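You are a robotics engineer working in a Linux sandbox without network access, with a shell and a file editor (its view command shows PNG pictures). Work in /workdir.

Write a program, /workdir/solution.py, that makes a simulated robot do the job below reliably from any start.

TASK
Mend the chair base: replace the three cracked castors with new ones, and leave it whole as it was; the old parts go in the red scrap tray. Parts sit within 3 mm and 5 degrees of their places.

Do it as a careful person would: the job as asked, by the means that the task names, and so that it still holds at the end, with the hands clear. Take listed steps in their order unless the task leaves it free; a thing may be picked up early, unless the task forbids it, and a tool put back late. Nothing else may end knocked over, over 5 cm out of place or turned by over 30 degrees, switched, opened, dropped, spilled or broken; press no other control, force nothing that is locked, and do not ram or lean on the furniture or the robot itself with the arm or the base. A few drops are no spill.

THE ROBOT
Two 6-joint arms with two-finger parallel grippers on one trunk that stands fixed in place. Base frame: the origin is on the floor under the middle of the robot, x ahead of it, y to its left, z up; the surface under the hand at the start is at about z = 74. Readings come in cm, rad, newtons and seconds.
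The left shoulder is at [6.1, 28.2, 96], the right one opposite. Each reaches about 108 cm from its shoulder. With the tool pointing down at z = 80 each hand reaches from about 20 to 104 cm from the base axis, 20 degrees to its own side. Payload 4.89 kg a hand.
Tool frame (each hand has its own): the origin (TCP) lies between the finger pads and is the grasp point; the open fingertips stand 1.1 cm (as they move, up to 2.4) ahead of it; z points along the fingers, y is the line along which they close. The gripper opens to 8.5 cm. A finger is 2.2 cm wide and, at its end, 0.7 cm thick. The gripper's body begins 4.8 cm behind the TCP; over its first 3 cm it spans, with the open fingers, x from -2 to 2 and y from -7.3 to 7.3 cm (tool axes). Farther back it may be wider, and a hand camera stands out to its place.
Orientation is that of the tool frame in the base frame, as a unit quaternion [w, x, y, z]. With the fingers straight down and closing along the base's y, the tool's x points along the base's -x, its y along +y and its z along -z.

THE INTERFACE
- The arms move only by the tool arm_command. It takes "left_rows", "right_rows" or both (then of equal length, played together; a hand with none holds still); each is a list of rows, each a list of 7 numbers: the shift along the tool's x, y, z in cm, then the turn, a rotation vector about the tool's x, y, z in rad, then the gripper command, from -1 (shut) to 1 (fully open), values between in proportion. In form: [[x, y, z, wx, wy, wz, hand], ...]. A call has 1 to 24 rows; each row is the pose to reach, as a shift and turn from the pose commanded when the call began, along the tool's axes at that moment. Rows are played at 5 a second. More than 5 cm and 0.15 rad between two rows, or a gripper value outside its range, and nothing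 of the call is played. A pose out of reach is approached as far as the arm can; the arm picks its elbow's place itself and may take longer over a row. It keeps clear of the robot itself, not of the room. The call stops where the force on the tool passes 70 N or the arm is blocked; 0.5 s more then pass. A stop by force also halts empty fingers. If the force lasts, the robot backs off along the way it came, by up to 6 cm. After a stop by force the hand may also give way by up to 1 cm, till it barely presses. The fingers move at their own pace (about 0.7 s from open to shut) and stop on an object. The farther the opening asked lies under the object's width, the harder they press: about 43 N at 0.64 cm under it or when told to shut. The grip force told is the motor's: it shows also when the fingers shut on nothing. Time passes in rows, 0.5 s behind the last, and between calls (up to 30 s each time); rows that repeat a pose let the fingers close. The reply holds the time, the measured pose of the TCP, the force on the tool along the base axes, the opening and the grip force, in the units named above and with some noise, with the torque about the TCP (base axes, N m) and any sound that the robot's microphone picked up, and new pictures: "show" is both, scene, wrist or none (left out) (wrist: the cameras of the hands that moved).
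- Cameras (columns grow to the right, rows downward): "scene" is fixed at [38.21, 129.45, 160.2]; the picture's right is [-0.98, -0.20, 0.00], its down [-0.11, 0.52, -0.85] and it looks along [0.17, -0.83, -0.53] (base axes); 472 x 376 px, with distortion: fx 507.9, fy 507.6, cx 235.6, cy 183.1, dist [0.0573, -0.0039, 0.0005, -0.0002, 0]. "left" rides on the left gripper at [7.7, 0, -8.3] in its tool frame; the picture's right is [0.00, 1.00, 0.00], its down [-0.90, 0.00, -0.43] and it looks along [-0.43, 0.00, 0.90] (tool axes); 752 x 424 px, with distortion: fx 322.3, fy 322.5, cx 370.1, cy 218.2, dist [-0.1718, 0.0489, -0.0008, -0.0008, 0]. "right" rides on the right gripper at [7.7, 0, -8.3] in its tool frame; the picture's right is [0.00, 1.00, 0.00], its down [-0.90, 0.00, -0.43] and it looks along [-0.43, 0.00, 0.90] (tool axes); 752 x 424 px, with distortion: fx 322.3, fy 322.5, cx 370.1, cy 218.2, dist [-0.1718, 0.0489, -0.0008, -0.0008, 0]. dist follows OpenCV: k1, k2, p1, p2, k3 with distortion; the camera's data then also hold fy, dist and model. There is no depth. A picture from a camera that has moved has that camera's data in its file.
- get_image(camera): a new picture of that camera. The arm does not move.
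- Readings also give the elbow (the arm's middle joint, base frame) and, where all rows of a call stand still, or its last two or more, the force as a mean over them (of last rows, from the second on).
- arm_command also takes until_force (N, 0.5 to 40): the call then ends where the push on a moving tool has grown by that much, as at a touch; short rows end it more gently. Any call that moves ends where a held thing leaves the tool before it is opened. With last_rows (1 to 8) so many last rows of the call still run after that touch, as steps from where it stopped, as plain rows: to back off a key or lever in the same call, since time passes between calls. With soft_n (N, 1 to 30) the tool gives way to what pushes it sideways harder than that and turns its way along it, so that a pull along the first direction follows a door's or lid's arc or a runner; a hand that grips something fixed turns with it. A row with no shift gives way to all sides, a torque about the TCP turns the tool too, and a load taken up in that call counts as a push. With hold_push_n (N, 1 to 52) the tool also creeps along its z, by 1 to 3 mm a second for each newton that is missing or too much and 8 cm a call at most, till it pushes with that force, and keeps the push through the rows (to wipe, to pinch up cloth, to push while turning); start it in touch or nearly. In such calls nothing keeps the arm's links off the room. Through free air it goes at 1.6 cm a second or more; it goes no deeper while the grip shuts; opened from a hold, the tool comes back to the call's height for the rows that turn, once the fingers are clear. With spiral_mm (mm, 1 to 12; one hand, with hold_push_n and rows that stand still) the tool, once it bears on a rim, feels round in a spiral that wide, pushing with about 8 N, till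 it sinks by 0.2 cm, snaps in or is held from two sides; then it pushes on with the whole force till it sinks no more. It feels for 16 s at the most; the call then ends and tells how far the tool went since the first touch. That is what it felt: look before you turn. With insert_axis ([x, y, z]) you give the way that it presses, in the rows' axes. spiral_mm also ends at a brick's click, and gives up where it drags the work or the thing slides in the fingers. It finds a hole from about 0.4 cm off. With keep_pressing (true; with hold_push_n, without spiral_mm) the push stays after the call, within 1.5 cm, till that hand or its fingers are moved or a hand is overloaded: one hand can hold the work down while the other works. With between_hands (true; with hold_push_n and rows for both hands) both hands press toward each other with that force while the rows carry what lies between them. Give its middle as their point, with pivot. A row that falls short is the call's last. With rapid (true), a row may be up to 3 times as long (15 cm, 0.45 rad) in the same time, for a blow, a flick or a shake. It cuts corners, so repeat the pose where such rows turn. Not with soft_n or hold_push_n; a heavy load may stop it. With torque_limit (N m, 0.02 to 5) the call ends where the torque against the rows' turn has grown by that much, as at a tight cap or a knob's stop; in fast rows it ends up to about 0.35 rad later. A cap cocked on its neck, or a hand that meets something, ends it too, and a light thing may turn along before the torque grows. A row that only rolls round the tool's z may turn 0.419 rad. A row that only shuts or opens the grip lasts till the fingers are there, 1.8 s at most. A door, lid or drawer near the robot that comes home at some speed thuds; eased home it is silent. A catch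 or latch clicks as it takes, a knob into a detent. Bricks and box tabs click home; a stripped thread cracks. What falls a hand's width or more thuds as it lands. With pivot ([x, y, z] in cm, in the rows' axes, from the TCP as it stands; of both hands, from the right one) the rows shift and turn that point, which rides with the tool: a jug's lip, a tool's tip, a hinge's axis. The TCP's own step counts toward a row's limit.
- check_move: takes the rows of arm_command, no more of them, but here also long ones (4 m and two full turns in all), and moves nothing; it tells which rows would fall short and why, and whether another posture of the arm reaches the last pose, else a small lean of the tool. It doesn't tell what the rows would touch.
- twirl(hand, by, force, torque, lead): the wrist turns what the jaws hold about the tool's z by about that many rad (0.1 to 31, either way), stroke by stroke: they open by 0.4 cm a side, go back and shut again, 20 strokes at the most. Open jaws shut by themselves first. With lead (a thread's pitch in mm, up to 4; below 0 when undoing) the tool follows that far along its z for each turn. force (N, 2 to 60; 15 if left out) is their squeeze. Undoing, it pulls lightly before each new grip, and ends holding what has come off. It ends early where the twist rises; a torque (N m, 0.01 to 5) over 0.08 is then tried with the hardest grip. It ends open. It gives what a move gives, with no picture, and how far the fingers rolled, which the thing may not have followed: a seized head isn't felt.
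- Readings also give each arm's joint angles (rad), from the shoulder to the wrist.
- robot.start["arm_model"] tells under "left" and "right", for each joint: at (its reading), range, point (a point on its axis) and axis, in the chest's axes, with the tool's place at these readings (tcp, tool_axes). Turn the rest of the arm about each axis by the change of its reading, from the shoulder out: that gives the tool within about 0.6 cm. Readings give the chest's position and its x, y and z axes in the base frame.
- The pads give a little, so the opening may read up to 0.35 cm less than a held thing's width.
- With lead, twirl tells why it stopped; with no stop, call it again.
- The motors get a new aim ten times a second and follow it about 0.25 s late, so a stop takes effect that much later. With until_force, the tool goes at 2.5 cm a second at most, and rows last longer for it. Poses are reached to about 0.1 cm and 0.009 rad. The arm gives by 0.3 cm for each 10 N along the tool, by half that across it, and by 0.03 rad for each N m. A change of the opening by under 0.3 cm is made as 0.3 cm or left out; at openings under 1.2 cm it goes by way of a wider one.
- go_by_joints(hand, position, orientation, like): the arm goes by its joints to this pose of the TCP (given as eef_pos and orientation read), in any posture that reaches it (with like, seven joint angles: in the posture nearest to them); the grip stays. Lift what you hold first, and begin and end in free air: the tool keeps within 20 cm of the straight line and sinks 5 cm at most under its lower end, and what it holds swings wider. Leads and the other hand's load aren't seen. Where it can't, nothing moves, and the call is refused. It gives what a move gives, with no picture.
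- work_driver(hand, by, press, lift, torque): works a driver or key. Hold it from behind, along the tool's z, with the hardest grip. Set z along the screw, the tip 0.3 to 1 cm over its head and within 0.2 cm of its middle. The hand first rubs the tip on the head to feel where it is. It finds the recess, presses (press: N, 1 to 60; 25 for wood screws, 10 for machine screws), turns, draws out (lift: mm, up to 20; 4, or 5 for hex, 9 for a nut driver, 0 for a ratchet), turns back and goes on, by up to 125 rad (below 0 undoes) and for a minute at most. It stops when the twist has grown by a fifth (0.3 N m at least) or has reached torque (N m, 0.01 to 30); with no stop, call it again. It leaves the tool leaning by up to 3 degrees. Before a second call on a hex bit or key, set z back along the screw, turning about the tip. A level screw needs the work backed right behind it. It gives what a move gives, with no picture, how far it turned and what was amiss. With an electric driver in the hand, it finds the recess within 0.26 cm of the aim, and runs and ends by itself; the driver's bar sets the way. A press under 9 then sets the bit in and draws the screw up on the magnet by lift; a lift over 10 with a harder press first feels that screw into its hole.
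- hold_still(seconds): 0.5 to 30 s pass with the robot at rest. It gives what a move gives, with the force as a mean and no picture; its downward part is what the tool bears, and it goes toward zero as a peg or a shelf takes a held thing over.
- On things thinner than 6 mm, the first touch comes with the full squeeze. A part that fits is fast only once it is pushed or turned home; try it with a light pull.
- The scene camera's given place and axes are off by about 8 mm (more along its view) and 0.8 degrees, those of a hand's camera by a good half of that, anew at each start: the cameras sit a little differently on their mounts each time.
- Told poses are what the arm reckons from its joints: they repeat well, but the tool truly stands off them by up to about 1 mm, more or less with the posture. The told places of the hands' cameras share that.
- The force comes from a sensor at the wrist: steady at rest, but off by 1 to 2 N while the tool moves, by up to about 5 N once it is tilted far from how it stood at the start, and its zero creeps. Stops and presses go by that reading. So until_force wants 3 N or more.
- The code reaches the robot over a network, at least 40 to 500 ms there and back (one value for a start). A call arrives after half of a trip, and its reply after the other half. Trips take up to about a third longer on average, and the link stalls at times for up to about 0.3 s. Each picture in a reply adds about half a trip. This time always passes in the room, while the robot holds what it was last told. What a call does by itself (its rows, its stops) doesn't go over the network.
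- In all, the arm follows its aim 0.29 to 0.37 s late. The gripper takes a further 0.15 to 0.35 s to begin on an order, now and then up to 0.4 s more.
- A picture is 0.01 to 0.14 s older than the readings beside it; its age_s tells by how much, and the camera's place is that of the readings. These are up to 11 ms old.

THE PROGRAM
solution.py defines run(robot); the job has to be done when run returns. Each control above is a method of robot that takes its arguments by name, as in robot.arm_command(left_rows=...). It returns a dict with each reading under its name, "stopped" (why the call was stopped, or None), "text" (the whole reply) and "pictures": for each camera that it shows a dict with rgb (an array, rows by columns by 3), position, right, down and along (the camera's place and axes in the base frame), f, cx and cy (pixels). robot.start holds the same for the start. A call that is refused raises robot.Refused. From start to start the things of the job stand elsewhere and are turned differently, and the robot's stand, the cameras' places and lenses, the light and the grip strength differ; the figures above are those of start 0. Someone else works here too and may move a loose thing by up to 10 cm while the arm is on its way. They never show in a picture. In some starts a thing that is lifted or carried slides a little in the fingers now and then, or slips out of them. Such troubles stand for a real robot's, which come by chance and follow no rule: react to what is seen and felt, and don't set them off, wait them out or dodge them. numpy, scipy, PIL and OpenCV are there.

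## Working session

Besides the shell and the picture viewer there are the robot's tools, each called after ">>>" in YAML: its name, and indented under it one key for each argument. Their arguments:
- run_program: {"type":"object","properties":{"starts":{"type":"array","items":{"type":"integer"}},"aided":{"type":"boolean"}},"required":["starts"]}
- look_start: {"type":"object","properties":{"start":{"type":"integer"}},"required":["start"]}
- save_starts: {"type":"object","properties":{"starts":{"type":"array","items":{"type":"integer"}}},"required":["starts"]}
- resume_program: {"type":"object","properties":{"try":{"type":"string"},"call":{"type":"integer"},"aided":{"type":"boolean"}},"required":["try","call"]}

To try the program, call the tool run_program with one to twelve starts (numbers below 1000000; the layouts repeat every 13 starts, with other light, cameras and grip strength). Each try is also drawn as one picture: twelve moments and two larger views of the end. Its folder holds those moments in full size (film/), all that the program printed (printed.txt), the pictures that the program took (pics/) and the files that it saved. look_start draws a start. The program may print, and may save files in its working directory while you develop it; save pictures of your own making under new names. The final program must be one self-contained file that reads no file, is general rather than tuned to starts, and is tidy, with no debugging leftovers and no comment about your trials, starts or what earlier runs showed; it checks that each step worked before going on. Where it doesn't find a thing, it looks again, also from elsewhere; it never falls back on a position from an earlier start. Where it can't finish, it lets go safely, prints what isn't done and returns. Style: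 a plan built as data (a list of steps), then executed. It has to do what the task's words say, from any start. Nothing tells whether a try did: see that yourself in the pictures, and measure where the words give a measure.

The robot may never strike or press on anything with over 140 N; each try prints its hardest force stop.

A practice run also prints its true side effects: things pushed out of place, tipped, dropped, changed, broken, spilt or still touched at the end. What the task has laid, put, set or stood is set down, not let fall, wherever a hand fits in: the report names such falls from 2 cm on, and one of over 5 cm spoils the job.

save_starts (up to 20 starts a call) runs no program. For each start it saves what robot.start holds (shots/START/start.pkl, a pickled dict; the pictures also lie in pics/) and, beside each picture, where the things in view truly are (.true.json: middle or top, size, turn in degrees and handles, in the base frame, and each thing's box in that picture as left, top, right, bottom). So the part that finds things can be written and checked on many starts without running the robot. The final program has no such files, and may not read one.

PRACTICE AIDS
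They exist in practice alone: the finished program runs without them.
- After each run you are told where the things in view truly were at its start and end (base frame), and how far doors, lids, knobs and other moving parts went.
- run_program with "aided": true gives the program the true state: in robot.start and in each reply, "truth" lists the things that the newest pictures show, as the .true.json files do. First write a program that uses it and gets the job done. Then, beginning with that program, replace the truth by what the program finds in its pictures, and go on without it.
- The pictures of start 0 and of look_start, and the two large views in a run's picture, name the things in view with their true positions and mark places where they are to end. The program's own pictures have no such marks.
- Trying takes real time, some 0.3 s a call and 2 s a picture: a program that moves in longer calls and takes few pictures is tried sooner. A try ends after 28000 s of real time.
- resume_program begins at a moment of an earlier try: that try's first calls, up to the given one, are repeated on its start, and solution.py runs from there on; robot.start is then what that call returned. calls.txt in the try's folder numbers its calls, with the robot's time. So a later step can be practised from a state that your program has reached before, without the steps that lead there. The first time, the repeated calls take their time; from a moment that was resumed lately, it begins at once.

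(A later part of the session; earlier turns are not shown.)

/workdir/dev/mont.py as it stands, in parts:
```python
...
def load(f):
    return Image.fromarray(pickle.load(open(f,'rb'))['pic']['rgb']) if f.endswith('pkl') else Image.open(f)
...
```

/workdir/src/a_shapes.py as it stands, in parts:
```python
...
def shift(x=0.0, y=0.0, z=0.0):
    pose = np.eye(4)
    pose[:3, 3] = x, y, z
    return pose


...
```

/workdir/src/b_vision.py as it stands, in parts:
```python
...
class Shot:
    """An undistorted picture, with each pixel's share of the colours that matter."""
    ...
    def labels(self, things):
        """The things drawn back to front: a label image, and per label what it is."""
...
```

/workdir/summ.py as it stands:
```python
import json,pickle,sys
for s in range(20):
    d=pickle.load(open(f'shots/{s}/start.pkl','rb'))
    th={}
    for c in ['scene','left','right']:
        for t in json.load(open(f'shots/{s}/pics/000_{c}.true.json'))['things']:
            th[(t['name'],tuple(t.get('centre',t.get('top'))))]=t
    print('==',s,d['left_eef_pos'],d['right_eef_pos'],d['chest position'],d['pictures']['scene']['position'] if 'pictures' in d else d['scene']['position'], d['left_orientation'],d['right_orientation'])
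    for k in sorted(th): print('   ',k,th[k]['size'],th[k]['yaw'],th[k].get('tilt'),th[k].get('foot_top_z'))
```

```bash
cd /workdir && cat src/c_arm0.py dev/xlib.py dev/tv.py dev/mont.py; cat dev/e4.py
```

```text
def finger_balls(opening):
    """The fingers as balls (x, y, z, radius) in the tool frame."""
    half = opening / 2
    tip = np.sqrt(5.715 ** 2 - (half - 0.49) ** 2) - 3.2
    balls = [(0.75, half + 0.35, tip - 0.35, 0.42), (0.6, half + 0.5, tip - 1.3, 0.58),
             (0.55, half + 0.6, tip - 2.3, 0.68), (0.5, half + 0.7, tip - 3.3, 0.78),
             (1.0, half + 0.7, tip - 4.6, 1.0), (0.6, half + 2.4, tip - 5.3, 1.15),
             (1.0, half / 2 + 1.0, tip - 6.6, 1.0), (0.6, half / 2 + 4.2, tip - 7.2, 1.15)]
    return np.array([(a * x, b * y, z, r) for x, y, z, r in balls for a in (-1, 1) for b in (-1, 1)])
import numpy as np, pickle, os
from scipy.spatial.transform import Rotation as Rot
DOWN=np.array([[-1.,0,0],[0,1,0],[0,0,-1]])
def rot(axis,deg): 
    a=np.array(axis,float); return Rot.from_rotvec(a/np.linalg.norm(a)*np.radians(deg)).as_matrix()
def Rz(d): return rot([0,0,1],d)
def Ry(d): return rot([0,1,0],d)
def Rx(d): return rot([1,0,0],d)
class X:
    def __init__(s,robot):
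        s.r=robot; s.last=robot.start; s.g={h:(1 if robot.start[h+'_grip_force']<5 else -1) for h in('left','right')}; s.n=0
    def pose(s,h):
        q=s.last[h+'_orientation']
        return np.array(s.last[h+'_eef_pos'],float),Rot.from_quat([q[1],q[2],q[3],q[0]]).as_matrix()
    def rep(s,h,tag=''):
        l=s.last
        print(tag,h,'t',l['t'],l[h+'_eef_pos'],l[h+'_orientation'],'F',l[h+'_force'],'T',l[h+'_wrist_torque'],'w',l[h+'_grip_width'],l[h+'_grip_force'],'stop',l['stopped'],[ (k,l[k]) for k in l if k not in s.r.start and k!='truth' and 'mean' not in k and 'allow' not in k])
    def move(s,h,p=None,R=None,g=None,step=4,astep=.13,hold=0,**kw):
        p0,R0=s.pose(h)
        p=p0 if p is None else np.array(p,float); R=R0 if R is None else R
        if g is not None: s.g[h]=g
        while True:
            p0,R0=s.pose(h)
            d=R0.T@(p-p0); w=Rot.from_matrix(R0.T@R).as_rotvec()
            n=max(1,int(np.ceil(max(np.linalg.norm(d)/step,np.linalg.norm(w)/astep))))
            rows=[[*(d*min(i,n)/n),*(w*min(i,n)/n),s.g[h]] for i in range(1,n+1+hold)][:24]
            s.last=s.r.arm_command(**{h+'_rows':[[float(v) for v in r] for r in rows]},**kw)
            if n<=24 or s.last['stopped']: break
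        if s.last['stopped']: s.rep(h,'STOP')
        return s.last
    def still(s,h,n=4,g=None,**kw):
        if g is not None: s.g[h]=g
        s.last=s.r.arm_command(**{h+'_rows':[[0,0,0,0,0,0,s.g[h]]]*n},**kw)
        return s.last
    def snap(s,cam,tag):
        r=s.r.get_image(camera=cam)
        pickle.dump(dict(pic=r['pictures'][cam],cam=cam,read={k:v for k,v in s.last.items() if k not in('pictures','left','right','scene')},truth=r.get('truth'),keys=list(r)),open(f'snap_{s.n:03d}_{tag}.pkl','wb'))
        s.n+=1
        return r
    def look(s,h,target,R,dist,tag):
        along=R@np.array([-.43,0,.903]); cam=np.array(target)-along*dist
        s.move(h,cam-R@np.array([7.7,0,-8.3]),R)
        return s.snap(h,tag)
def truth(r,name='castor'):
    for t in r.get('truth',[]):
        if name in t['name']: print('    ',t['name'],t.get('centre'),t.get('yaw'),t.get('tilt'),t.get('foot_top_z'))
import sys,pickle,glob,time,json
exec(open('src/a_shapes.py').read()+open('src/b_vision.py').read()+open('src/c_arm0.py').read())
np.set_printoptions(precision=2,suppress=True,linewidth=200)
def mk(d,eyes):
    h=d['cam']; r=d['read']; q=r[h+'_orientation']; T=shift(*r[h+'_eef_pos']); T[:3,:3]=Rotation.from_quat(q[1:]+q[:1]).as_matrix()
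    b=finger_balls(r[h+'_grip_width']); b[:,:3]=placed(T,b[:,:3]); s=Shot(d['pic'],eyes[h],b); s.tool=T; return s
def overlay(shot,scene,z=1):
    im=(255*np.clip(shot.colour/1.5,0,1)**.7).astype(np.uint8); im[~shot.usable]=im[~shot.usable]*.6+[40,0,40]
    im=cv2.resize(im,None,fx=z,fy=z,interpolation=cv2.INTER_CUBIC)
    for t,p,px,rim in shot.labels(scene)[1]: cv2.polylines(im,[(((px[rim]+.5)*z-.5)*16).astype(np.int32)],True,(0,255,0),1,cv2.LINE_AA,4)
    return im[...,::-1]
if __name__=='__main__':
  ims=[]
  for s in map(int,sys.argv[1:]):
    st=pickle.load(open(f'shots/{s}/start.pkl','rb')); eyes={h:Eye(st['pictures'][h]) for h in('left','right')}
    t0=time.time(); tt=[]
    shots=[mk(pickle.load(open(f,'rb')),eyes) for f in sorted(glob.glob(f'runs/007_start{s}/snap*'))]
    first=[mk(dict(cam=h,read=st,pic=st['pictures'][h]),eyes) for h in eyes]
    w=World(); ok=w.find_base(first); tt.append(time.time()-t0)
    hub=pickle.load(open(f'runs/007_start{s}/hub.pkl','rb'))
    print('==',s,ok, ok and w.base.place-hub)
    if not ok: w.find_base(shots[:1])
    w.calibrate(shots); tt.append(time.time()-t0)
    print('  base',w.base.place-hub,round(heading(w.base.pose),2),[between(np.eye(4),e.mount) for e in eyes.values()],[(k.castor and k.castor.kind,round(float(wrapped(k.heading)),1)) for k in w.sockets])
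    w.map_bench(shots); tt.append(time.time()-t0)
    w.update(shots,dict(new=6,cracked=4)); tt.append(time.time()-t0)
    for t in [*w.props.values(),*w.loose]:
        m=Matcher(t,shots,w.scene) if t.kind!="leaflet" else 0
        print('  ',t.kind,t.place,'head',round(heading(t.pose),1),'axle',t.pose[:3,1],'stem',-t.pose[:3,2],'agree',round(m.agreement(t.pose),2) ,round(m.in_view,1)) if t.kind!='leaflet' else 0
    if 'leaflet' in w.props: t=w.props['leaflet']; print('   leaflet',(t.pose@shift(9.65))[:3,3],heading(t.pose))
    print('  ',np.array(tt))
    ims.append(np.hstack([overlay(shots[0],w.scene),overlay(shots[7],w.scene),cv2.resize(np.dstack([w.bench*255]*3),(110,500))]))
  cv2.imwrite('a.png',np.vstack(ims[:3]))
import sys,pickle,glob
from PIL import Image
def load(f):
    return Image.fromarray(pickle.load(open(f,'rb'))['pic']['rgb']) if f.endswith('pkl') else Image.open(f)
out=sys.argv[1]; fs=sys.argv[2:]
ims=[load(f) for f in fs]
w,h=ims[0].size
W=Image.new('RGB',(2*w,h*((len(ims)+1)//2)))
for i,im in enumerate(ims): W.paste(im,((i%2)*w,(i//2)*h))
W.save(out)
def run(robot):
    x=X(robot)
    cs=[t['centre'] for t in robot.start['truth'] if t['name']=='cracked castor']
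    f=min(cs); Hh=np.array([f[0]-1.8+23.6,f[1],74.])
    pickle.dump(Hh,open('hub.pkl','wb'))
    x.move('right',[28,-70,112],Rz(-60)@DOWN)
    for h,sg in(('left',1),('right',-1)):
        for dx,dy,dz,yaw,lean,d in [(-8,22,0,0,10,48),(-5,40,0,-25,0,45),(-8,8,6,-90,0,30),(-10,12,6,80,10,30),(-8,0,6,0,-10,32)]:
            x.look(h,Hh+[dx,sg*dy,dz],Rz(sg*yaw)@Ry(lean)@DOWN,d,'sv')
        if h=='left': x.move('left',[28,70,112],Rz(60)@DOWN)
    h='right'
    for c in sorted(cs,key=lambda c:c[1])[:2]:
        p=np.array([c[0]-.6,c[1],85.4])
        x.move(h,p+[0,0,10],DOWN); x.move(h,p+[0,0,5],DOWN); x.move(h,p,DOWN,step=1.5); x.move(h,p,DOWN)
        x.still(h,1,-1); out=[]
        for i in range(12):
            x.last=robot.arm_command(right_rows=[[0,0,-.2,0,0,0,-1]]*2); out.append((x.last['right_force'][2],x.last['right_eef_pos'][2]))
            if 'heard' in x.last: break
        print('pull',x.last['right_grip_force'],out[-3:],x.last.get('heard'));out=[]
        for i in range(18):
            x.last=robot.arm_command(right_rows=[[0,0,.2,0,0,0,-1]]*2); out.append((x.last['right_force'][2],x.last['right_eef_pos'][2]))
            if 'heard' in x.last: break
        print('push',out[-3:],x.last.get('heard'))
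        x.last=robot.arm_command(right_rows=[[0,0,-.03*x.last['right_force'][2],0,0,0,-1]]*2)
        x.still(h,1,1); x.move(h,p+[0,0,10],DOWN)
```

```bash
cd /workdir && python3 summ.py | head -150; python3 dev/mont.py b.png runs/007_start7/snap_00[0-9]_sv.pkl; python3 -c "
import pickle
st=pickle.load(open('shots/0/start.pkl','rb'))
print(st.keys()); print(st['arm_model'])"
```

```text
== 0 [54.63, 28.86, 112.33] [64.91, -23.94, 109.86] [0.0, 0.0, 96.01] [ 38.21 129.45 160.2 ] [-0.001, 0.0, 1.0, -0.001] [0.0, -0.001, 1.0, 0.0]
    ('blue castor', (49.5, 16.0, 76.3)) [4.7, 5.4, 8.0] 172.0 90 [74.0, 78.7]
    ('blue castor', (52.3, -5.6, 76.3)) [4.7, 5.4, 8.0] -162.0 90 [74.0, 78.7]
    ('blue castor', (69.1, 48.8, 76.3)) [4.7, 5.4, 8.0] -36.0 90 [74.0, 78.7]
    ('blue castor', (90.1, -8.9, 84.3)) [4.7, 5.4, 8.0] -90.0 0 [80.3, 88.3]
    ('blue castor', (90.1, 18.9, 84.3)) [4.7, 5.4, 8.0] -90.0 0 [80.3, 88.3]
    ('castor block', (50.8, 35.0, 75.4)) [25.0, 7.0, 2.8] -90.0 0 [74.0, 76.8]
    ('cracked castor', (47.4, 5.0, 84.3)) [4.7, 5.4, 8.0] -90.0 0 [80.3, 88.3]
    ('cracked castor', (63.7, -17.4, 84.3)) [4.7, 5.4, 8.0] -90.0 0 [80.3, 88.3]
    ('cracked castor', (63.7, 27.4, 84.3)) [4.7, 5.4, 8.0] -90.0 0 [80.3, 88.3]
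    ('red scrap tray', (57.0, -33.5, 76.7)) [18.0, 24.0, 5.5] -90.0 0 [74.0, 79.5]
    ('scrap tray', (57.0, -33.5, 74.4)) [17.4, 23.4] -90.0 None None
== 1 [56.17, 31.41, 112.68] [60.31, -16.65, 103.92] [-0.01, 0.01, 96.01] [ 21.42  89.95 144.06] [0.001, 0.0, 1.0, 0.0] [0.0, 0.0, 1.0, 0.0]
    ('blue castor', (43.9, 27.7, 78.1)) [4.7, 5.4, 8.0] 97.0 31 [73.3, 82.9]
    ('blue castor', (53.3, 32.1, 76.3)) [4.7, 5.4, 8.0] -26.0 90 [74.0, 78.7]
    ('blue castor', (72.6, 18.4, 76.3)) [4.7, 5.4, 8.0] -144.0 90 [74.0, 78.7]
    ('blue castor', (85.1, -13.9, 84.3)) [4.7, 5.4, 8.0] -90.0 0 [80.3, 88.3]
    ('blue castor', (85.1, 13.9, 84.3)) [4.7, 5.4, 8.0] -90.0 0 [80.3, 88.3]
    ('castor block', (42.4, 32.3, 75.4)) [25.0, 7.0, 2.8] -96.0 0 [74.0, 76.8]
    ('cracked castor', (42.4, 0.0, 84.3)) [4.7, 5.4, 8.0] -90.0 0 [80.3, 88.3]
    ('cracked castor', (58.7, -22.4, 84.3)) [4.7, 5.4, 8.0] -90.0 0 [80.3, 88.3]
    ('cracked castor', (58.7, 22.4, 84.3)) [4.7, 5.4, 8.0] -90.0 0 [80.3, 88.3]
    ('red scrap tray', (57.8, -32.3, 76.7)) [18.0, 24.0, 5.5] -56.0 0 [74.0, 79.5]
    ('scrap tray', (57.8, -32.3, 74.4)) [17.4, 23.4] -56.0 None None
== 2 [63.67, 26.24, 105.56] [49.71, -25.91, 105.36] [-0.0, -0.02, 96.01] [  5.34  73.96 149.67] [0.0, 0.001, 1.0, 0.001] [0.0, 0.0, 1.0, 0.0]
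    ('blue castor', (42.6, 4.3, 76.3)) [4.7, 5.4, 8.0] -14.0 90 [74.0, 78.7]
    ('blue castor', (52.2, 2.7, 76.3)) [4.7, 5.4, 8.0] 59.0 90 [74.0, 78.7]
    ('blue castor', (70.4, 9.5, 76.3)) [4.7, 5.4, 8.0] 29.0 90 [74.0, 78.7]
    ('blue castor', (85.1, -18.9, 84.3)) [4.7, 5.4, 8.0] -90.0 0 [80.3, 88.3]
    ('blue castor', (85.1, 8.9, 84.3)) [4.7, 5.4, 8.0] -90.0 0 [80.3, 88.3]
    ('castor block', (45.8, 25.0, 75.4)) [25.0, 7.0, 2.8] -90.0 0 [74.0, 76.8]
    ('chair base leaflet', (92.9, 34.0, 87.3)) [42.0, 19.3, 26.5] -90.0 0 [74.0, 100.5]
    ('cracked castor', (42.4, -5.0, 84.3)) [4.7, 5.4, 8.0] -90.0 0 [80.3, 88.3]
    ('cracked castor', (58.7, -27.4, 84.3)) [4.7, 5.4, 8.0] -90.0 0 [80.3, 88.3]
    ('cracked castor', (58.7, 17.4, 84.3)) [4.7, 5.4, 8.0] -90.0 0 [80.3, 88.3]
    ('red scrap tray', (64.0, -36.5, 76.7)) [18.0, 24.0, 5.5] -145.0 0 [74.0, 79.5]
    ('scrap tray', (64.0, -36.5, 74.4)) [17.4, 23.4] -145.0 None None
== 3 [60.16, 23.61, 110.77] [56.25, -22.9, 103.91] [0.01, -0.01, 96.0] [ 39.57  80.49 145.9 ] [0.0, 0.0, 1.0, 0.0] [0.0, 0.0, 1.0, 0.0]
    ('blue castor', (50.6, -0.4, 76.3)) [4.7, 5.4, 8.0] 170.0 90 [74.0, 78.7]
    ('blue castor', (59.7, 38.8, 76.3)) [4.7, 5.4, 8.0] -179.0 90 [74.0, 78.7]
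    ('blue castor', (76.5, 23.5, 76.3)) [4.7, 5.4, 8.0] 158.0 90 [74.0, 78.7]
    ('blue castor', (90.1, -23.9, 84.3)) [4.7, 5.4, 8.0] -90.0 0 [80.3, 88.3]
    ('blue castor', (90.1, 3.9, 84.3)) [4.7, 5.4, 8.0] -90.0 0 [80.3, 88.3]
    ('castor block', (50.8, 20.0, 75.4)) [25.0, 7.0, 2.8] -90.0 0 [74.0, 76.8]
    ('chair base leaflet', (92.8, 29.2, 87.3)) [42.0, 19.3, 26.5] -92.0 0 [74.0, 100.5]
    ('cracked castor', (47.4, -10.0, 84.3)) [4.7, 5.4, 8.0] -90.0 0 [80.3, 88.3]
    ('cracked castor', (63.7, -32.4, 84.3)) [4.7, 5.4, 8.0] -90.0 0 [80.3, 88.3]
    ('cracked castor', (63.7, 12.4, 84.3)) [4.7, 5.4, 8.0] -90.0 0 [80.3, 88.3]
    ('red scrap tray', (57.0, -48.5, 76.7)) [18.0, 24.0, 5.5] -90.0 0 [74.0, 79.5]
    ('scrap tray', (57.0, -48.5, 74.4)) [17.4, 23.4] -90.0 None None
== 4 [48.57, 35.14, 105.73] [55.68, -6.74, 103.08] [0.02, -0.02, 96.01] [-23.   155.09 179.86] [-0.001, 0.0, 1.0, 0.0] [0.0, 0.0, 1.0, 0.0]
    ('blue castor', (52.0, 45.8, 76.3)) [4.7, 5.4, 8.0] 35.0 90 [74.0, 78.7]
    ('blue castor', (60.8, 26.0, 76.3)) [4.7, 5.4, 8.0] 31.0 90 [74.0, 78.7]
    ('blue castor', (66.8, 44.5, 76.3)) [4.7, 5.4, 8.0] -34.0 90 [74.0, 78.7]
    ('blue castor', (80.1, -3.9, 84.3)) [4.7, 5.4, 8.0] -90.0 0 [80.3, 88.3]
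    ('blue castor', (80.1, 23.9, 84.3)) [4.7, 5.4, 8.0] -90.0 0 [80.3, 88.3]
    ('castor block', (40.8, 40.0, 75.4)) [25.0, 7.0, 2.8] -90.0 0 [74.0, 76.8]
    ('cracked castor', (37.4, 10.0, 84.3)) [4.7, 5.4, 8.0] -90.0 0 [80.3, 88.3]
    ('cracked castor', (53.7, -12.4, 84.3)) [4.7, 5.4, 8.0] -90.0 0 [80.3, 88.3]
    ('cracked castor', (53.7, 32.4, 84.3)) [4.7, 5.4, 8.0] -90.0 0 [80.3, 88.3]
    ('red scrap tray', (47.0, -28.5, 76.7)) [18.0, 24.0, 5.5] -90.0 0 [74.0, 79.5]
    ('scrap tray', (47.0, -28.5, 74.4)) [17.4, 23.4] -90.0 None None
== 5 [53.72, 48.83, 106.47] [56.02, -1.36, 105.03] [0.01, -0.01, 96.01] [ 23.96  88.99 207.69] [0.001, 0.0, 1.0, 0.001] [0.0, 0.0, 1.0, 0.0]
    ('blue castor', (45.2, 58.4, 76.3)) [4.7, 5.4, 8.0] -23.0 90 [74.0, 78.7]
    ('blue castor', (57.1, 51.7, 76.3)) [4.7, 5.4, 8.0] -11.0 90 [74.0, 78.7]
    ('blue castor', (58.7, 41.0, 76.3)) [4.7, 5.4, 8.0] -33.0 90 [74.0, 78.7]
    ('blue castor', (85.1, -3.9, 84.3)) [4.7, 5.4, 8.0] -90.0 0 [80.3, 88.3]
    ('blue castor', (85.1, 23.9, 84.3)) [4.7, 5.4, 8.0] -90.0 0 [80.3, 88.3]
    ('castor block', (45.8, 40.0, 75.4)) [25.0, 7.0, 2.8] -90.0 0 [74.0, 76.8]
    ('chair base leaflet', (92.0, 49.0, 87.3)) [42.0, 19.3, 26.5] -91.0 0 [74.0, 100.5]
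    ('cracked castor', (42.4, 10.0, 84.3)) [4.7, 5.4, 8.0] -90.0 0 [80.3, 88.3]
    ('cracked castor', (58.7, -12.4, 84.3)) [4.7, 5.4, 8.0] -90.0 0 [80.3, 88.3]
    ('cracked castor', (58.7, 32.4, 84.3)) [4.7, 5.4, 8.0] -90.0 0 [80.3, 88.3]
    ('red scrap tray', (52.0, -28.5, 76.7)) [18.0, 24.0, 5.5] -90.0 0 [74.0, 79.5]
    ('scrap tray', (52.0, -28.5, 74.4)) [17.4, 23.4] -90.0 None None
== 6 [60.25, 37.13, 112.38] [53.66, -16.39, 103.29] [-0.01, -0.0, 96.0] [  8.57 156.86 195.36] [0.0, 0.0, 1.0, 0.0] [0.001, 0.0, 1.0, 0.0]
    ('blue castor', (39.9, 32.2, 76.3)) [4.7, 5.4, 8.0] -89.0 90 [74.0, 78.7]
    ('blue castor', (40.2, 18.6, 76.3)) [4.7, 5.4, 8.0] -14.0 90 [74.0, 78.7]
    ('blue castor', (66.6, 23.5, 76.3)) [4.7, 5.4, 8.0] -18.0 90 [74.0, 78.7]
    ('blue castor', (85.1, -3.9, 84.3)) [4.7, 5.4, 8.0] -90.0 0 [80.3, 88.3]
    ('blue castor', (85.1, 23.9, 84.3)) [4.7, 5.4, 8.0] -90.0 0 [80.3, 88.3]
    ('castor block', (45.8, 40.0, 75.4)) [25.0, 7.0, 2.8] -90.0 0 [74.0, 76.8]
    ('cracked castor', (42.4, 10.0, 84.3)) [4.7, 5.4, 8.0] -90.0 0 [80.3, 88.3]
    ('cracked castor', (58.7, -12.4, 84.3)) [4.7, 5.4, 8.0] -90.0 0 [80.3, 88.3]
    ('cracked castor', (58.7, 32.4, 84.3)) [4.7, 5.4, 8.0] -90.0 0 [80.3, 88.3]
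    ('red scrap tray', (52.0, -28.5, 76.7)) [18.0, 24.0, 5.5] -90.0 0 [74.0, 79.5]
    ('scrap tray', (52.0, -28.5, 74.4)) [17.4, 23.4] -90.0 None None
== 7 [50.47, 24.49, 108.35] [52.13, -20.63, 102.19] [-0.02, 0.01, 96.02] [ 10.97 105.08 174.72] [0.0, -0.001, 1.0, 0.001] [0.0, 0.0, 1.0, 0.0]
    ('blue castor', (51.9, 50.4, 76.3)) [4.7, 5.4, 8.0] -13.0 90 [74.0, 78.7]
    ('blue castor', (58.8, 5.2, 76.3)) [4.7, 5.4, 8.0] 54.0 90 [74.0, 78.7]
    ('blue castor', (76.2, 14.6, 76.3)) [4.7, 5.4, 8.0] -176.0 90 [74.0, 78.7]
    ('blue castor', (95.1, -13.9, 84.3)) [4.7, 5.4, 8.0] -90.0 0 [80.3, 88.3]
    ('blue castor', (95.1, 13.9, 84.3)) [4.7, 5.4, 8.0] -90.0 0 [80.3, 88.3]
    ('castor block', (58.8, 23.9, 75.4)) [25.0, 7.0, 2.8] -100.0 0 [74.0, 76.8]
    ('cracked castor', (52.4, 0.0, 84.3)) [4.7, 5.4, 8.0] -90.0 0 [80.3, 88.3]
    ('cracked castor', (68.7, -22.4, 84.3)) [4.7, 5.4, 8.0] -90.0 0 [80.3, 88.3]
    ('cracked castor', (68.7, 22.4, 84.3)) [4.7, 5.4, 8.0] -90.0 0 [80.3, 88.3]
    ('red scrap tray', (62.0, -38.5, 76.7)) [18.0, 24.0, 5.5] -90.0 0 [74.0, 79.5]
    ('scrap tray', (62.0, -38.5, 74.4)) [17.4, 23.4] -90.0 None None
== 8 [60.38, 28.28, 110.69] [57.51, -19.17, 106.3] [0.01, 0.02, 96.0] [ 47.69  87.72 156.07] [-0.001, 0.0, 1.0, 0.0] [0.0, 0.0, 1.0, 0.001]
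    ('blue castor', (47.9, 9.1, 76.3)) [4.7, 5.4, 8.0] -123.0 90 [74.0, 78.7]
    ('blue castor', (74.2, 32.4, 76.3)) [4.7, 5.4, 8.0] -68.0 90 [74.0, 78.7]
    ('blue castor', (75.5, 17.3, 76.3)) [4.7, 5.4, 8.0] 168.0 90 [74.0, 78.7]
    ('blue castor', (90.1, -13.9, 84.3)) [4.7, 5.4, 8.0] -90.0 0 [80.3, 88.3]
    ('blue castor', (90.1, 13.9, 84.3)) [4.7, 5.4, 8.0] -90.0 0 [80.3, 88.3]
    ('castor block', (50.8, 30.0, 75.4)) [25.0, 7.0, 2.8] -90.0 0 [74.0, 76.8]
    ('cracked castor', (47.4, 0.0, 84.3)) [4.7, 5.4, 8.0] -90.0 0 [80.3, 88.3]
    ('cracked castor', (63.7, -22.4, 84.3)) [4.7, 5.4, 8.0] -90.0 0 [80.3, 88.3]
    ('cracked castor', (63.7, 22.4, 84.3)) [4.7, 5.4, 8.0] -90.0 0 [80.3, 88.3]
    ('red scrap tray', (72.9, -30.6, 76.7)) [18.0, 24.0, 5.5] -34.0 0 [74.0, 79.5]
    ('scrap tray', (72.9, -30.6, 74.4)) [17.4, 23.4] -34.0 None None
== 9 [56.88, 20.35, 106.06] [58.66, -28.65, 108.11] [-0.01, 0.01, 96.0] [-11.82 110.93 145.01] [0.0, 0.0, 1.0, 0.0] [0.0, 0.0, 1.0, 0.0]
    ('blue castor', (43.5, 5.9, 76.3)) [4.7, 5.4, 8.0] -180.0 90 [74.0, 78.7]
    ('blue castor', (44.7, 45.1, 76.3)) [4.7, 5.4, 8.0] 153.0 90 [74.0, 78.7]
    ('blue castor', (51.8, 30.1, 76.3)) [4.7, 5.4, 8.0] 42.0 90 [74.0, 78.7]
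    ('blue castor', (80.1, -18.9, 84.3)) [4.7, 5.4, 8.0] -90.0 0 [80.3, 88.3]
    ('blue castor', (80.1, 8.9, 84.3)) [4.7, 5.4, 8.0] -90.0 0 [80.3, 88.3]
    ('castor block', (40.8, 25.0, 75.4)) [25.0, 7.0, 2.8] -90.0 0 [74.0, 76.8]
    ('chair base leaflet', (80.0, 34.8, 87.3)) [42.0, 19.3, 26.5] -91.0 0 [74.0, 100.5]
    ('cracked castor', (37.4, -5.0, 84.3)) [4.7, 5.4, 8.0] -90.0 0 [80.3, 88.3]
    ('cracked castor', (53.7, -27.4, 84.3)) [4.7, 5.4, 8.0] -90.0 0 [80.3, 88.3]
    ('cracked castor', (53.7, 17.4, 84.3)) [4.7, 5.4, 8.0] -90.0 0 [80.3, 88.3]
    ('red scrap tray', (47.0, -43.5, 76.7)) [18.0, 24.0, 5.5] -90.0 0 [74.0, 79.5]
    ('scrap tray', (47.0, -43.5, 74.4)) [17.4, 23.4] -90.0 None None
== 10 [62.69, 42.89, 108.32] [54.29, -14.0, 111.2] [-0.0, 0.0, 96.02] [-28.26 -85.83 217.42] [0.0, 0.0, 1.0, 0.0] [0.0, 0.0, 1.0, 0.0]
    ('blue castor', (62.5, 44.2, 76.3)) [4.7, 5.4, 8.0] 57.0 90 [74.0, 78.7]
    ('blue castor', (77.1, 21.0, 76.3)) [4.7, 5.4, 8.0] 22.0 90 [74.0, 78.7]
    ('blue castor', (86.5, 32.2, 76.3)) [4.7, 5.4, 8.0] -71.0 90 [74.0, 78.7]
    ('blue castor', (95.1, -8.9, 84.3)) [4.7, 5.4, 8.0] -90.0 0 [80.3, 88.3]
    ('castor block', (55.4, 36.4, 75.4)) [25.0, 7.0, 2.8] -93.0 0 [74.0, 76.8]
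    ('cracked castor', (52.4, 5.0, 84.3)) [4.7, 5.4, 8.0] -90.0 0 [80.3, 88.3]
    ('cracked castor', (68.7, -17.4, 84.3)) [4.7, 5.4, 8.0] -90.0 0 [80.3, 88.3]
    ('cracked castor', (68.7, 27.4, 84.3)) [4.7, 5.4, 8.0] -90.0 0 [80.3, 88.3]
    ('red scrap tray', (62.0, -33.5, 76.7)) [18.0, 24.0, 5.5] -90.0 0 [74.0, 79.5]
    ('scrap tray', (62.0, -33.5, 74.4)) [17.4, 23.4] -90.0 None None
== 11 [67.08, 44.29, 106.42] [55.57, -7.95, 110.67] [0.01, -0.01, 96.0] [ 34.93  30.74 193.38] [0.0, 0.0, 1.0, -0.001] [0.001, 0.001, 1.0, 0.0]
    ('blue castor', (47.2, 55.1, 76.3)) [4.7, 5.4, 8.0] -158.0 90 [74.0, 78.7]
    ('blue castor', (57.5, 36.7, 76.3)) [4.7, 5.4, 8.0] -144.0 90 [74.0, 78.7]
    ('blue castor', (65.9, 18.1, 76.3)) [4.7, 5.4, 8.0] -22.0 90 [74.0, 78.7]
    ('blue castor', (85.1, -8.9, 84.3)) [4.7, 5.4, 8.0] -90.0 0 [80.3, 88.3]
    ('blue castor', (85.1, 18.9, 84.3)) [4.7, 5.4, 8.0] -90.0 0 [80.3, 88.3]
    ('castor block', (45.8, 35.0, 75.4)) [25.0, 7.0, 2.8] -90.0 0 [74.0, 76.8]
    ('chair base leaflet', (92.9, 44.3, 87.3)) [42.0, 19.3, 26.5] -91.0 0 [74.0, 100.5]
    ('cracked castor', (42.4, 5.0, 84.3)) [4.7, 5.4, 8.0] -90.0 0 [80.3, 88.3]
    ('cracked castor', (58.7, -17.4, 84.3)) [4.7, 5.4, 8.0] -90.0 0 [80.3, 88.3]
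    ('cracked castor', (58.7, 27.4, 84.3)) [4.7, 5.4, 8.0] -90.0 0 [80.3, 88.3]
    ('red scrap tray', (64.5, -22.2, 76.7)) [18.0, 24.0, 5.5] 136.0 0 [74.0, 79.5]
== 12 [69.29, 27.09, 102.51] [58.4, -21.61, 104.19] [0.0, -0.0, 96.02] [-31.38 148.42 159.02] [0.0, 0.0, 1.0, 0.0] [0.0, 0.0, 1.0, 0.0]
    ('blue castor', (51.8, 6.4, 76.3)) [4.7, 5.4, 8.0] 58.0 90 [74.0, 78.7]
    ('blue castor', (57.2, 31.3, 76.3)) [4.7, 5.4, 8.0] 79.0 90 [74.0, 78.7]
dict_keys(['stopped', 'text', 't', 'left_eef_pos', 'left_orientation', 'left_force', 'left_wrist_torque', 'left_grip_width', 'left_grip_force', 'left_joint angles', 'left_elbow', 'right_eef_pos', 'right_orientation', 'right_force', 'right_wrist_torque', 'right_grip_width', 'right_grip_force', 'right_joint angles', 'right_elbow', 'chest position', 'chest axes', 'pictures', 'arm_model'])
{'left': {'at': [-0.00559, -0.01344, 0.0, 1.63398, 1.61949, 1.56975, -0.00576], 'range': [[-2.96706, 2.96706], [-1.65806, 1.95477], [0.0, 0.0], [0.03491, 2.86234], [-1.15192, 4.76475], [-2.96706, 2.96706], [-3.05433, 3.05433]], 'point': [[6.0, 42.0, 0.0], [6.08, 28.2, 0.0], [6.08, 28.2, 0.0], [5.43, 41.3, 42.5], [44.59, 41.52, 40.55], [44.66, 28.82, 40.55], [54.65, 28.86, 30.53]], 'axis': [[0.0, 0.0, -1.0], [-0.0056, 1.0, 0.0], [0.0, 0.0, 0.0], [-0.0056, 1.0, 0.0], [0.0056, -1.0, 0.0], [1.0, 0.0056, -0.0011], [0.0011, 0.0011, 1.0]], 'slides': [False, False, False, False, False, False, False], 'tcp': [54.63, 28.85, 16.33], 'tool_axes': [[-1.0, 0.0002, 0.0011], [0.0002, 1.0, -0.0011], [-0.0011, -0.0011, -1.0]]}, 'right': {'at': [0.07837, 0.26302, 0.0, 1.38405, 1.64759, 1.57045, 0.07714], 'range': [[-2.96706, 2.96706], [-1.65806, 1.95477], [0.0, 0.0], [0.03491, 2.86234], [-1.15192, 4.76475], [-2.96706, 2.96706], [-3.05433, 3.05433]], 'point': [[6.0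, -42.0, 0.0], [4.92, -28.24, 0.0], [4.92, -28.24, 0.0], [16.96, -40.44, 41.04], [55.93, -37.38, 38.05], [54.93, -24.72, 38.05], [64.91, -23.93, 28.06]], 'axis': [[0.0, 0.0, 1.0], [-0.0782, 0.9969, 0.0], [0.0, 0.0, 0.0], [-0.0782, 0.9969, 0.0], [0.0782, -0.9969, 0.0], [-0.9969, -0.0782, -0.0005], [0.0004, 0.0003, -1.0]], 'slides': [False, False, False, False, False, False, False], 'tcp': [64.91, -23.93, 13.85], 'tool_axes': [[-1.0, -0.0012, -0.0005], [-0.0012, 1.0, 0.0003], [0.0004, 0.0003, -1.0]]}}
```

View /workdir/b.png

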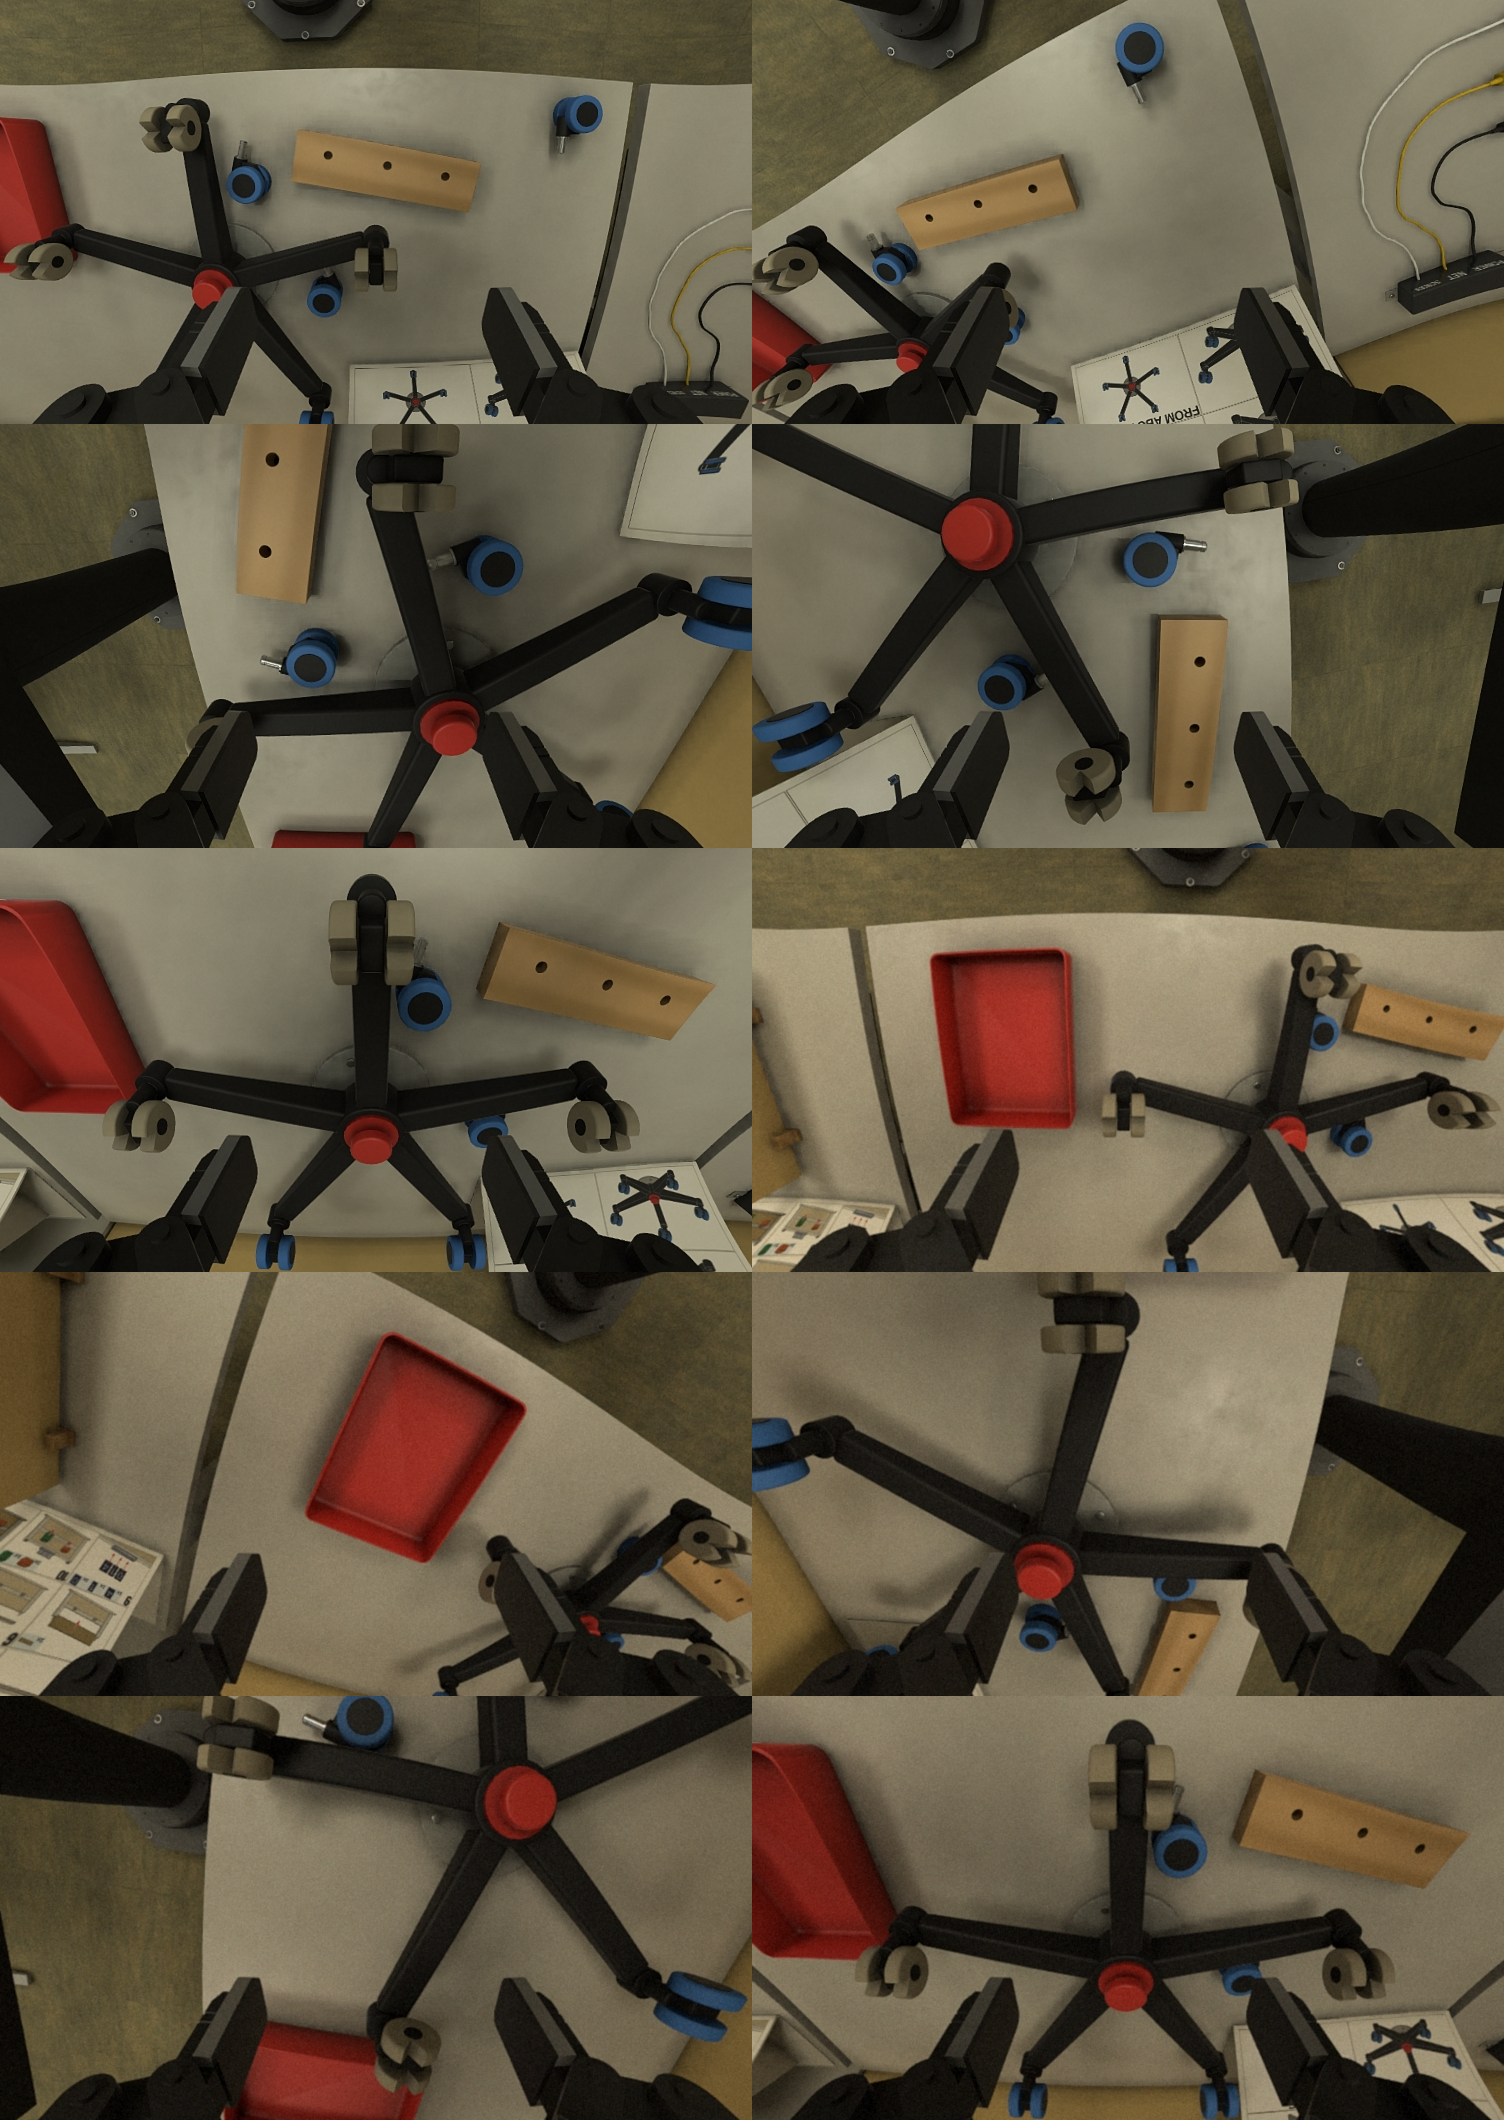

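```bash
cd /workdir && cat > dev/common.py <<'E'
import sys,pickle,glob,time,json,os
exec(''.join(open(f).read() for f in sorted(glob.glob('/workdir/src/*.py'))))
np.set_printoptions(precision=2,suppress=True,linewidth=200)
def toolpose(r,h):
    q=r[h+'_orientation']; T=shift(*r[h+'_eef_pos']); T[:3,:3]=Rotation.from_quat(list(q[1:])+list(q[:1])).as_matrix(); return T
def mk(d,eyes):
    h=d['cam']; r=d['read']; T=toolpose(r,h)
    return Shot(d['pic'],eyes[h],T,r[h+'_grip_width'])
def overlay(shot,scene,z=1):
    im=(255*np.clip(shot.colour/1.5,0,1)**.7).astype(np.uint8); im[~shot.usable]=im[~shot.usable]*.6+[40,0,40]
    im=cv2.resize(im,None,fx=z,fy=z,interpolation=cv2.INTER_CUBIC)
    for t,p,px,rim in shot.labels(scene)[1]: cv2.polylines(im,[(((px[rim]+.5)*z-.5)*16).astype(np.int32)],True,(0,255,0),1,cv2.LINE_AA,4)
    return im[...,::-1]
def truths(s):
    out={}
    for f in glob.glob(f'/workdir/runs/007_start{s}/snap*'):
        for t in pickle.load(open(f,'rb'))['truth'] or []:
            if 'centre' in t: out[(t['name'],tuple(np.round(t['centre'])))]=t
    return list(out.values())
E
python3 - <<'E'
import pickle,glob
for s in (7,):
    out={}
    for f in glob.glob(f'/workdir/runs/007_start{s}/snap*'):
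        for t in pickle.load(open(f,'rb'))['truth'] or []:
            out[(t['name'],str(t.get('centre')))]=t
    for t in out.values(): print({k:v for k,v in t.items() if k!='box'})
E
ls runs/003_start0 runs/006_start0; python3 dev/mont.py b.png $(ls runs/003_start0/snap_* | head -8)
```

```text
{'name': 'blue castor', 'centre': [51.9, 50.4, 76.3], 'size': [4.7, 5.4, 8.0], 'yaw': -13.0, 'tilt': 90, 'foot_top_z': [74.0, 78.7]}
{'name': 'blue castor', 'centre': [58.8, 5.2, 76.3], 'size': [4.7, 5.4, 8.0], 'yaw': 54.0, 'tilt': 90, 'foot_top_z': [74.0, 78.7]}
{'name': 'blue castor', 'centre': [95.1, -13.9, 84.3], 'size': [4.7, 5.4, 8.0], 'yaw': -90.0, 'tilt': 0, 'foot_top_z': [80.3, 88.3]}
{'name': 'blue castor', 'centre': [95.1, 13.9, 84.3], 'size': [4.7, 5.4, 8.0], 'yaw': -90.0, 'tilt': 0, 'foot_top_z': [80.3, 88.3]}
{'name': 'blue castor', 'centre': [76.2, 14.6, 76.3], 'size': [4.7, 5.4, 8.0], 'yaw': -176.0, 'tilt': 90, 'foot_top_z': [74.0, 78.7]}
{'name': 'cracked castor', 'centre': [52.4, 0.0, 84.3], 'size': [4.7, 5.4, 8.0], 'yaw': -90.0, 'tilt': 0, 'foot_top_z': [80.3, 88.3]}
{'name': 'cracked castor', 'centre': [68.7, -22.4, 84.3], 'size': [4.7, 5.4, 8.0], 'yaw': -90.0, 'tilt': 0, 'foot_top_z': [80.3, 88.3]}
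{'name': 'cracked castor', 'centre': [68.7, 22.4, 84.3], 'size': [4.7, 5.4, 8.0], 'yaw': -90.0, 'tilt': 0, 'foot_top_z': [80.3, 88.3]}
{'name': 'scrap tray', 'top': [62.0, -38.5, 74.4], 'size': [17.4, 23.4], 'yaw': -90.0}
{'name': 'castor block', 'centre': [58.8, 23.9, 75.4], 'size': [25.0, 7.0, 2.8], 'yaw': -100.0, 'tilt': 0, 'foot_top_z': [74.0, 76.8]}
{'name': 'red scrap tray', 'centre': [62.0, -38.5, 76.7], 'size': [18.0, 24.0, 5.5], 'yaw': -90.0, 'tilt': 0, 'foot_top_z': [74.0, 79.5]}
runs/003_start0:
calls.txt
film
film.png
pics
printed.txt
snap_000_laid.pkl
snap_001_laid.pkl
snap_002_oldlying.pkl
snap_003_pre.pkl
snap_004_at.pkl
snap_005_grip.pkl
snap_006_lift.pkl
snap_007_high.pkl
snap_008_over.pkl
snap_009_over.pkl
solution.py

runs/006_start0:
calls.txt
film
film.png
pics
printed.txt
snap_000_in.pkl
snap_001_in.pkl
snap_002_in.pkl
snap_003_in.pkl
snap_004_in.pkl
snap_005_in.pkl
snap_006_open.pkl
snap_007_top.pkl
snap_008_regrip.pkl
snap_009_turned.pkl
snap_010_pushed.pkl
snap_011_twist.pkl
snap_012_twist.pkl
snap_013_twist.pkl
snap_014_twist.pkl
snap_015_end.pkl
solution.py
```

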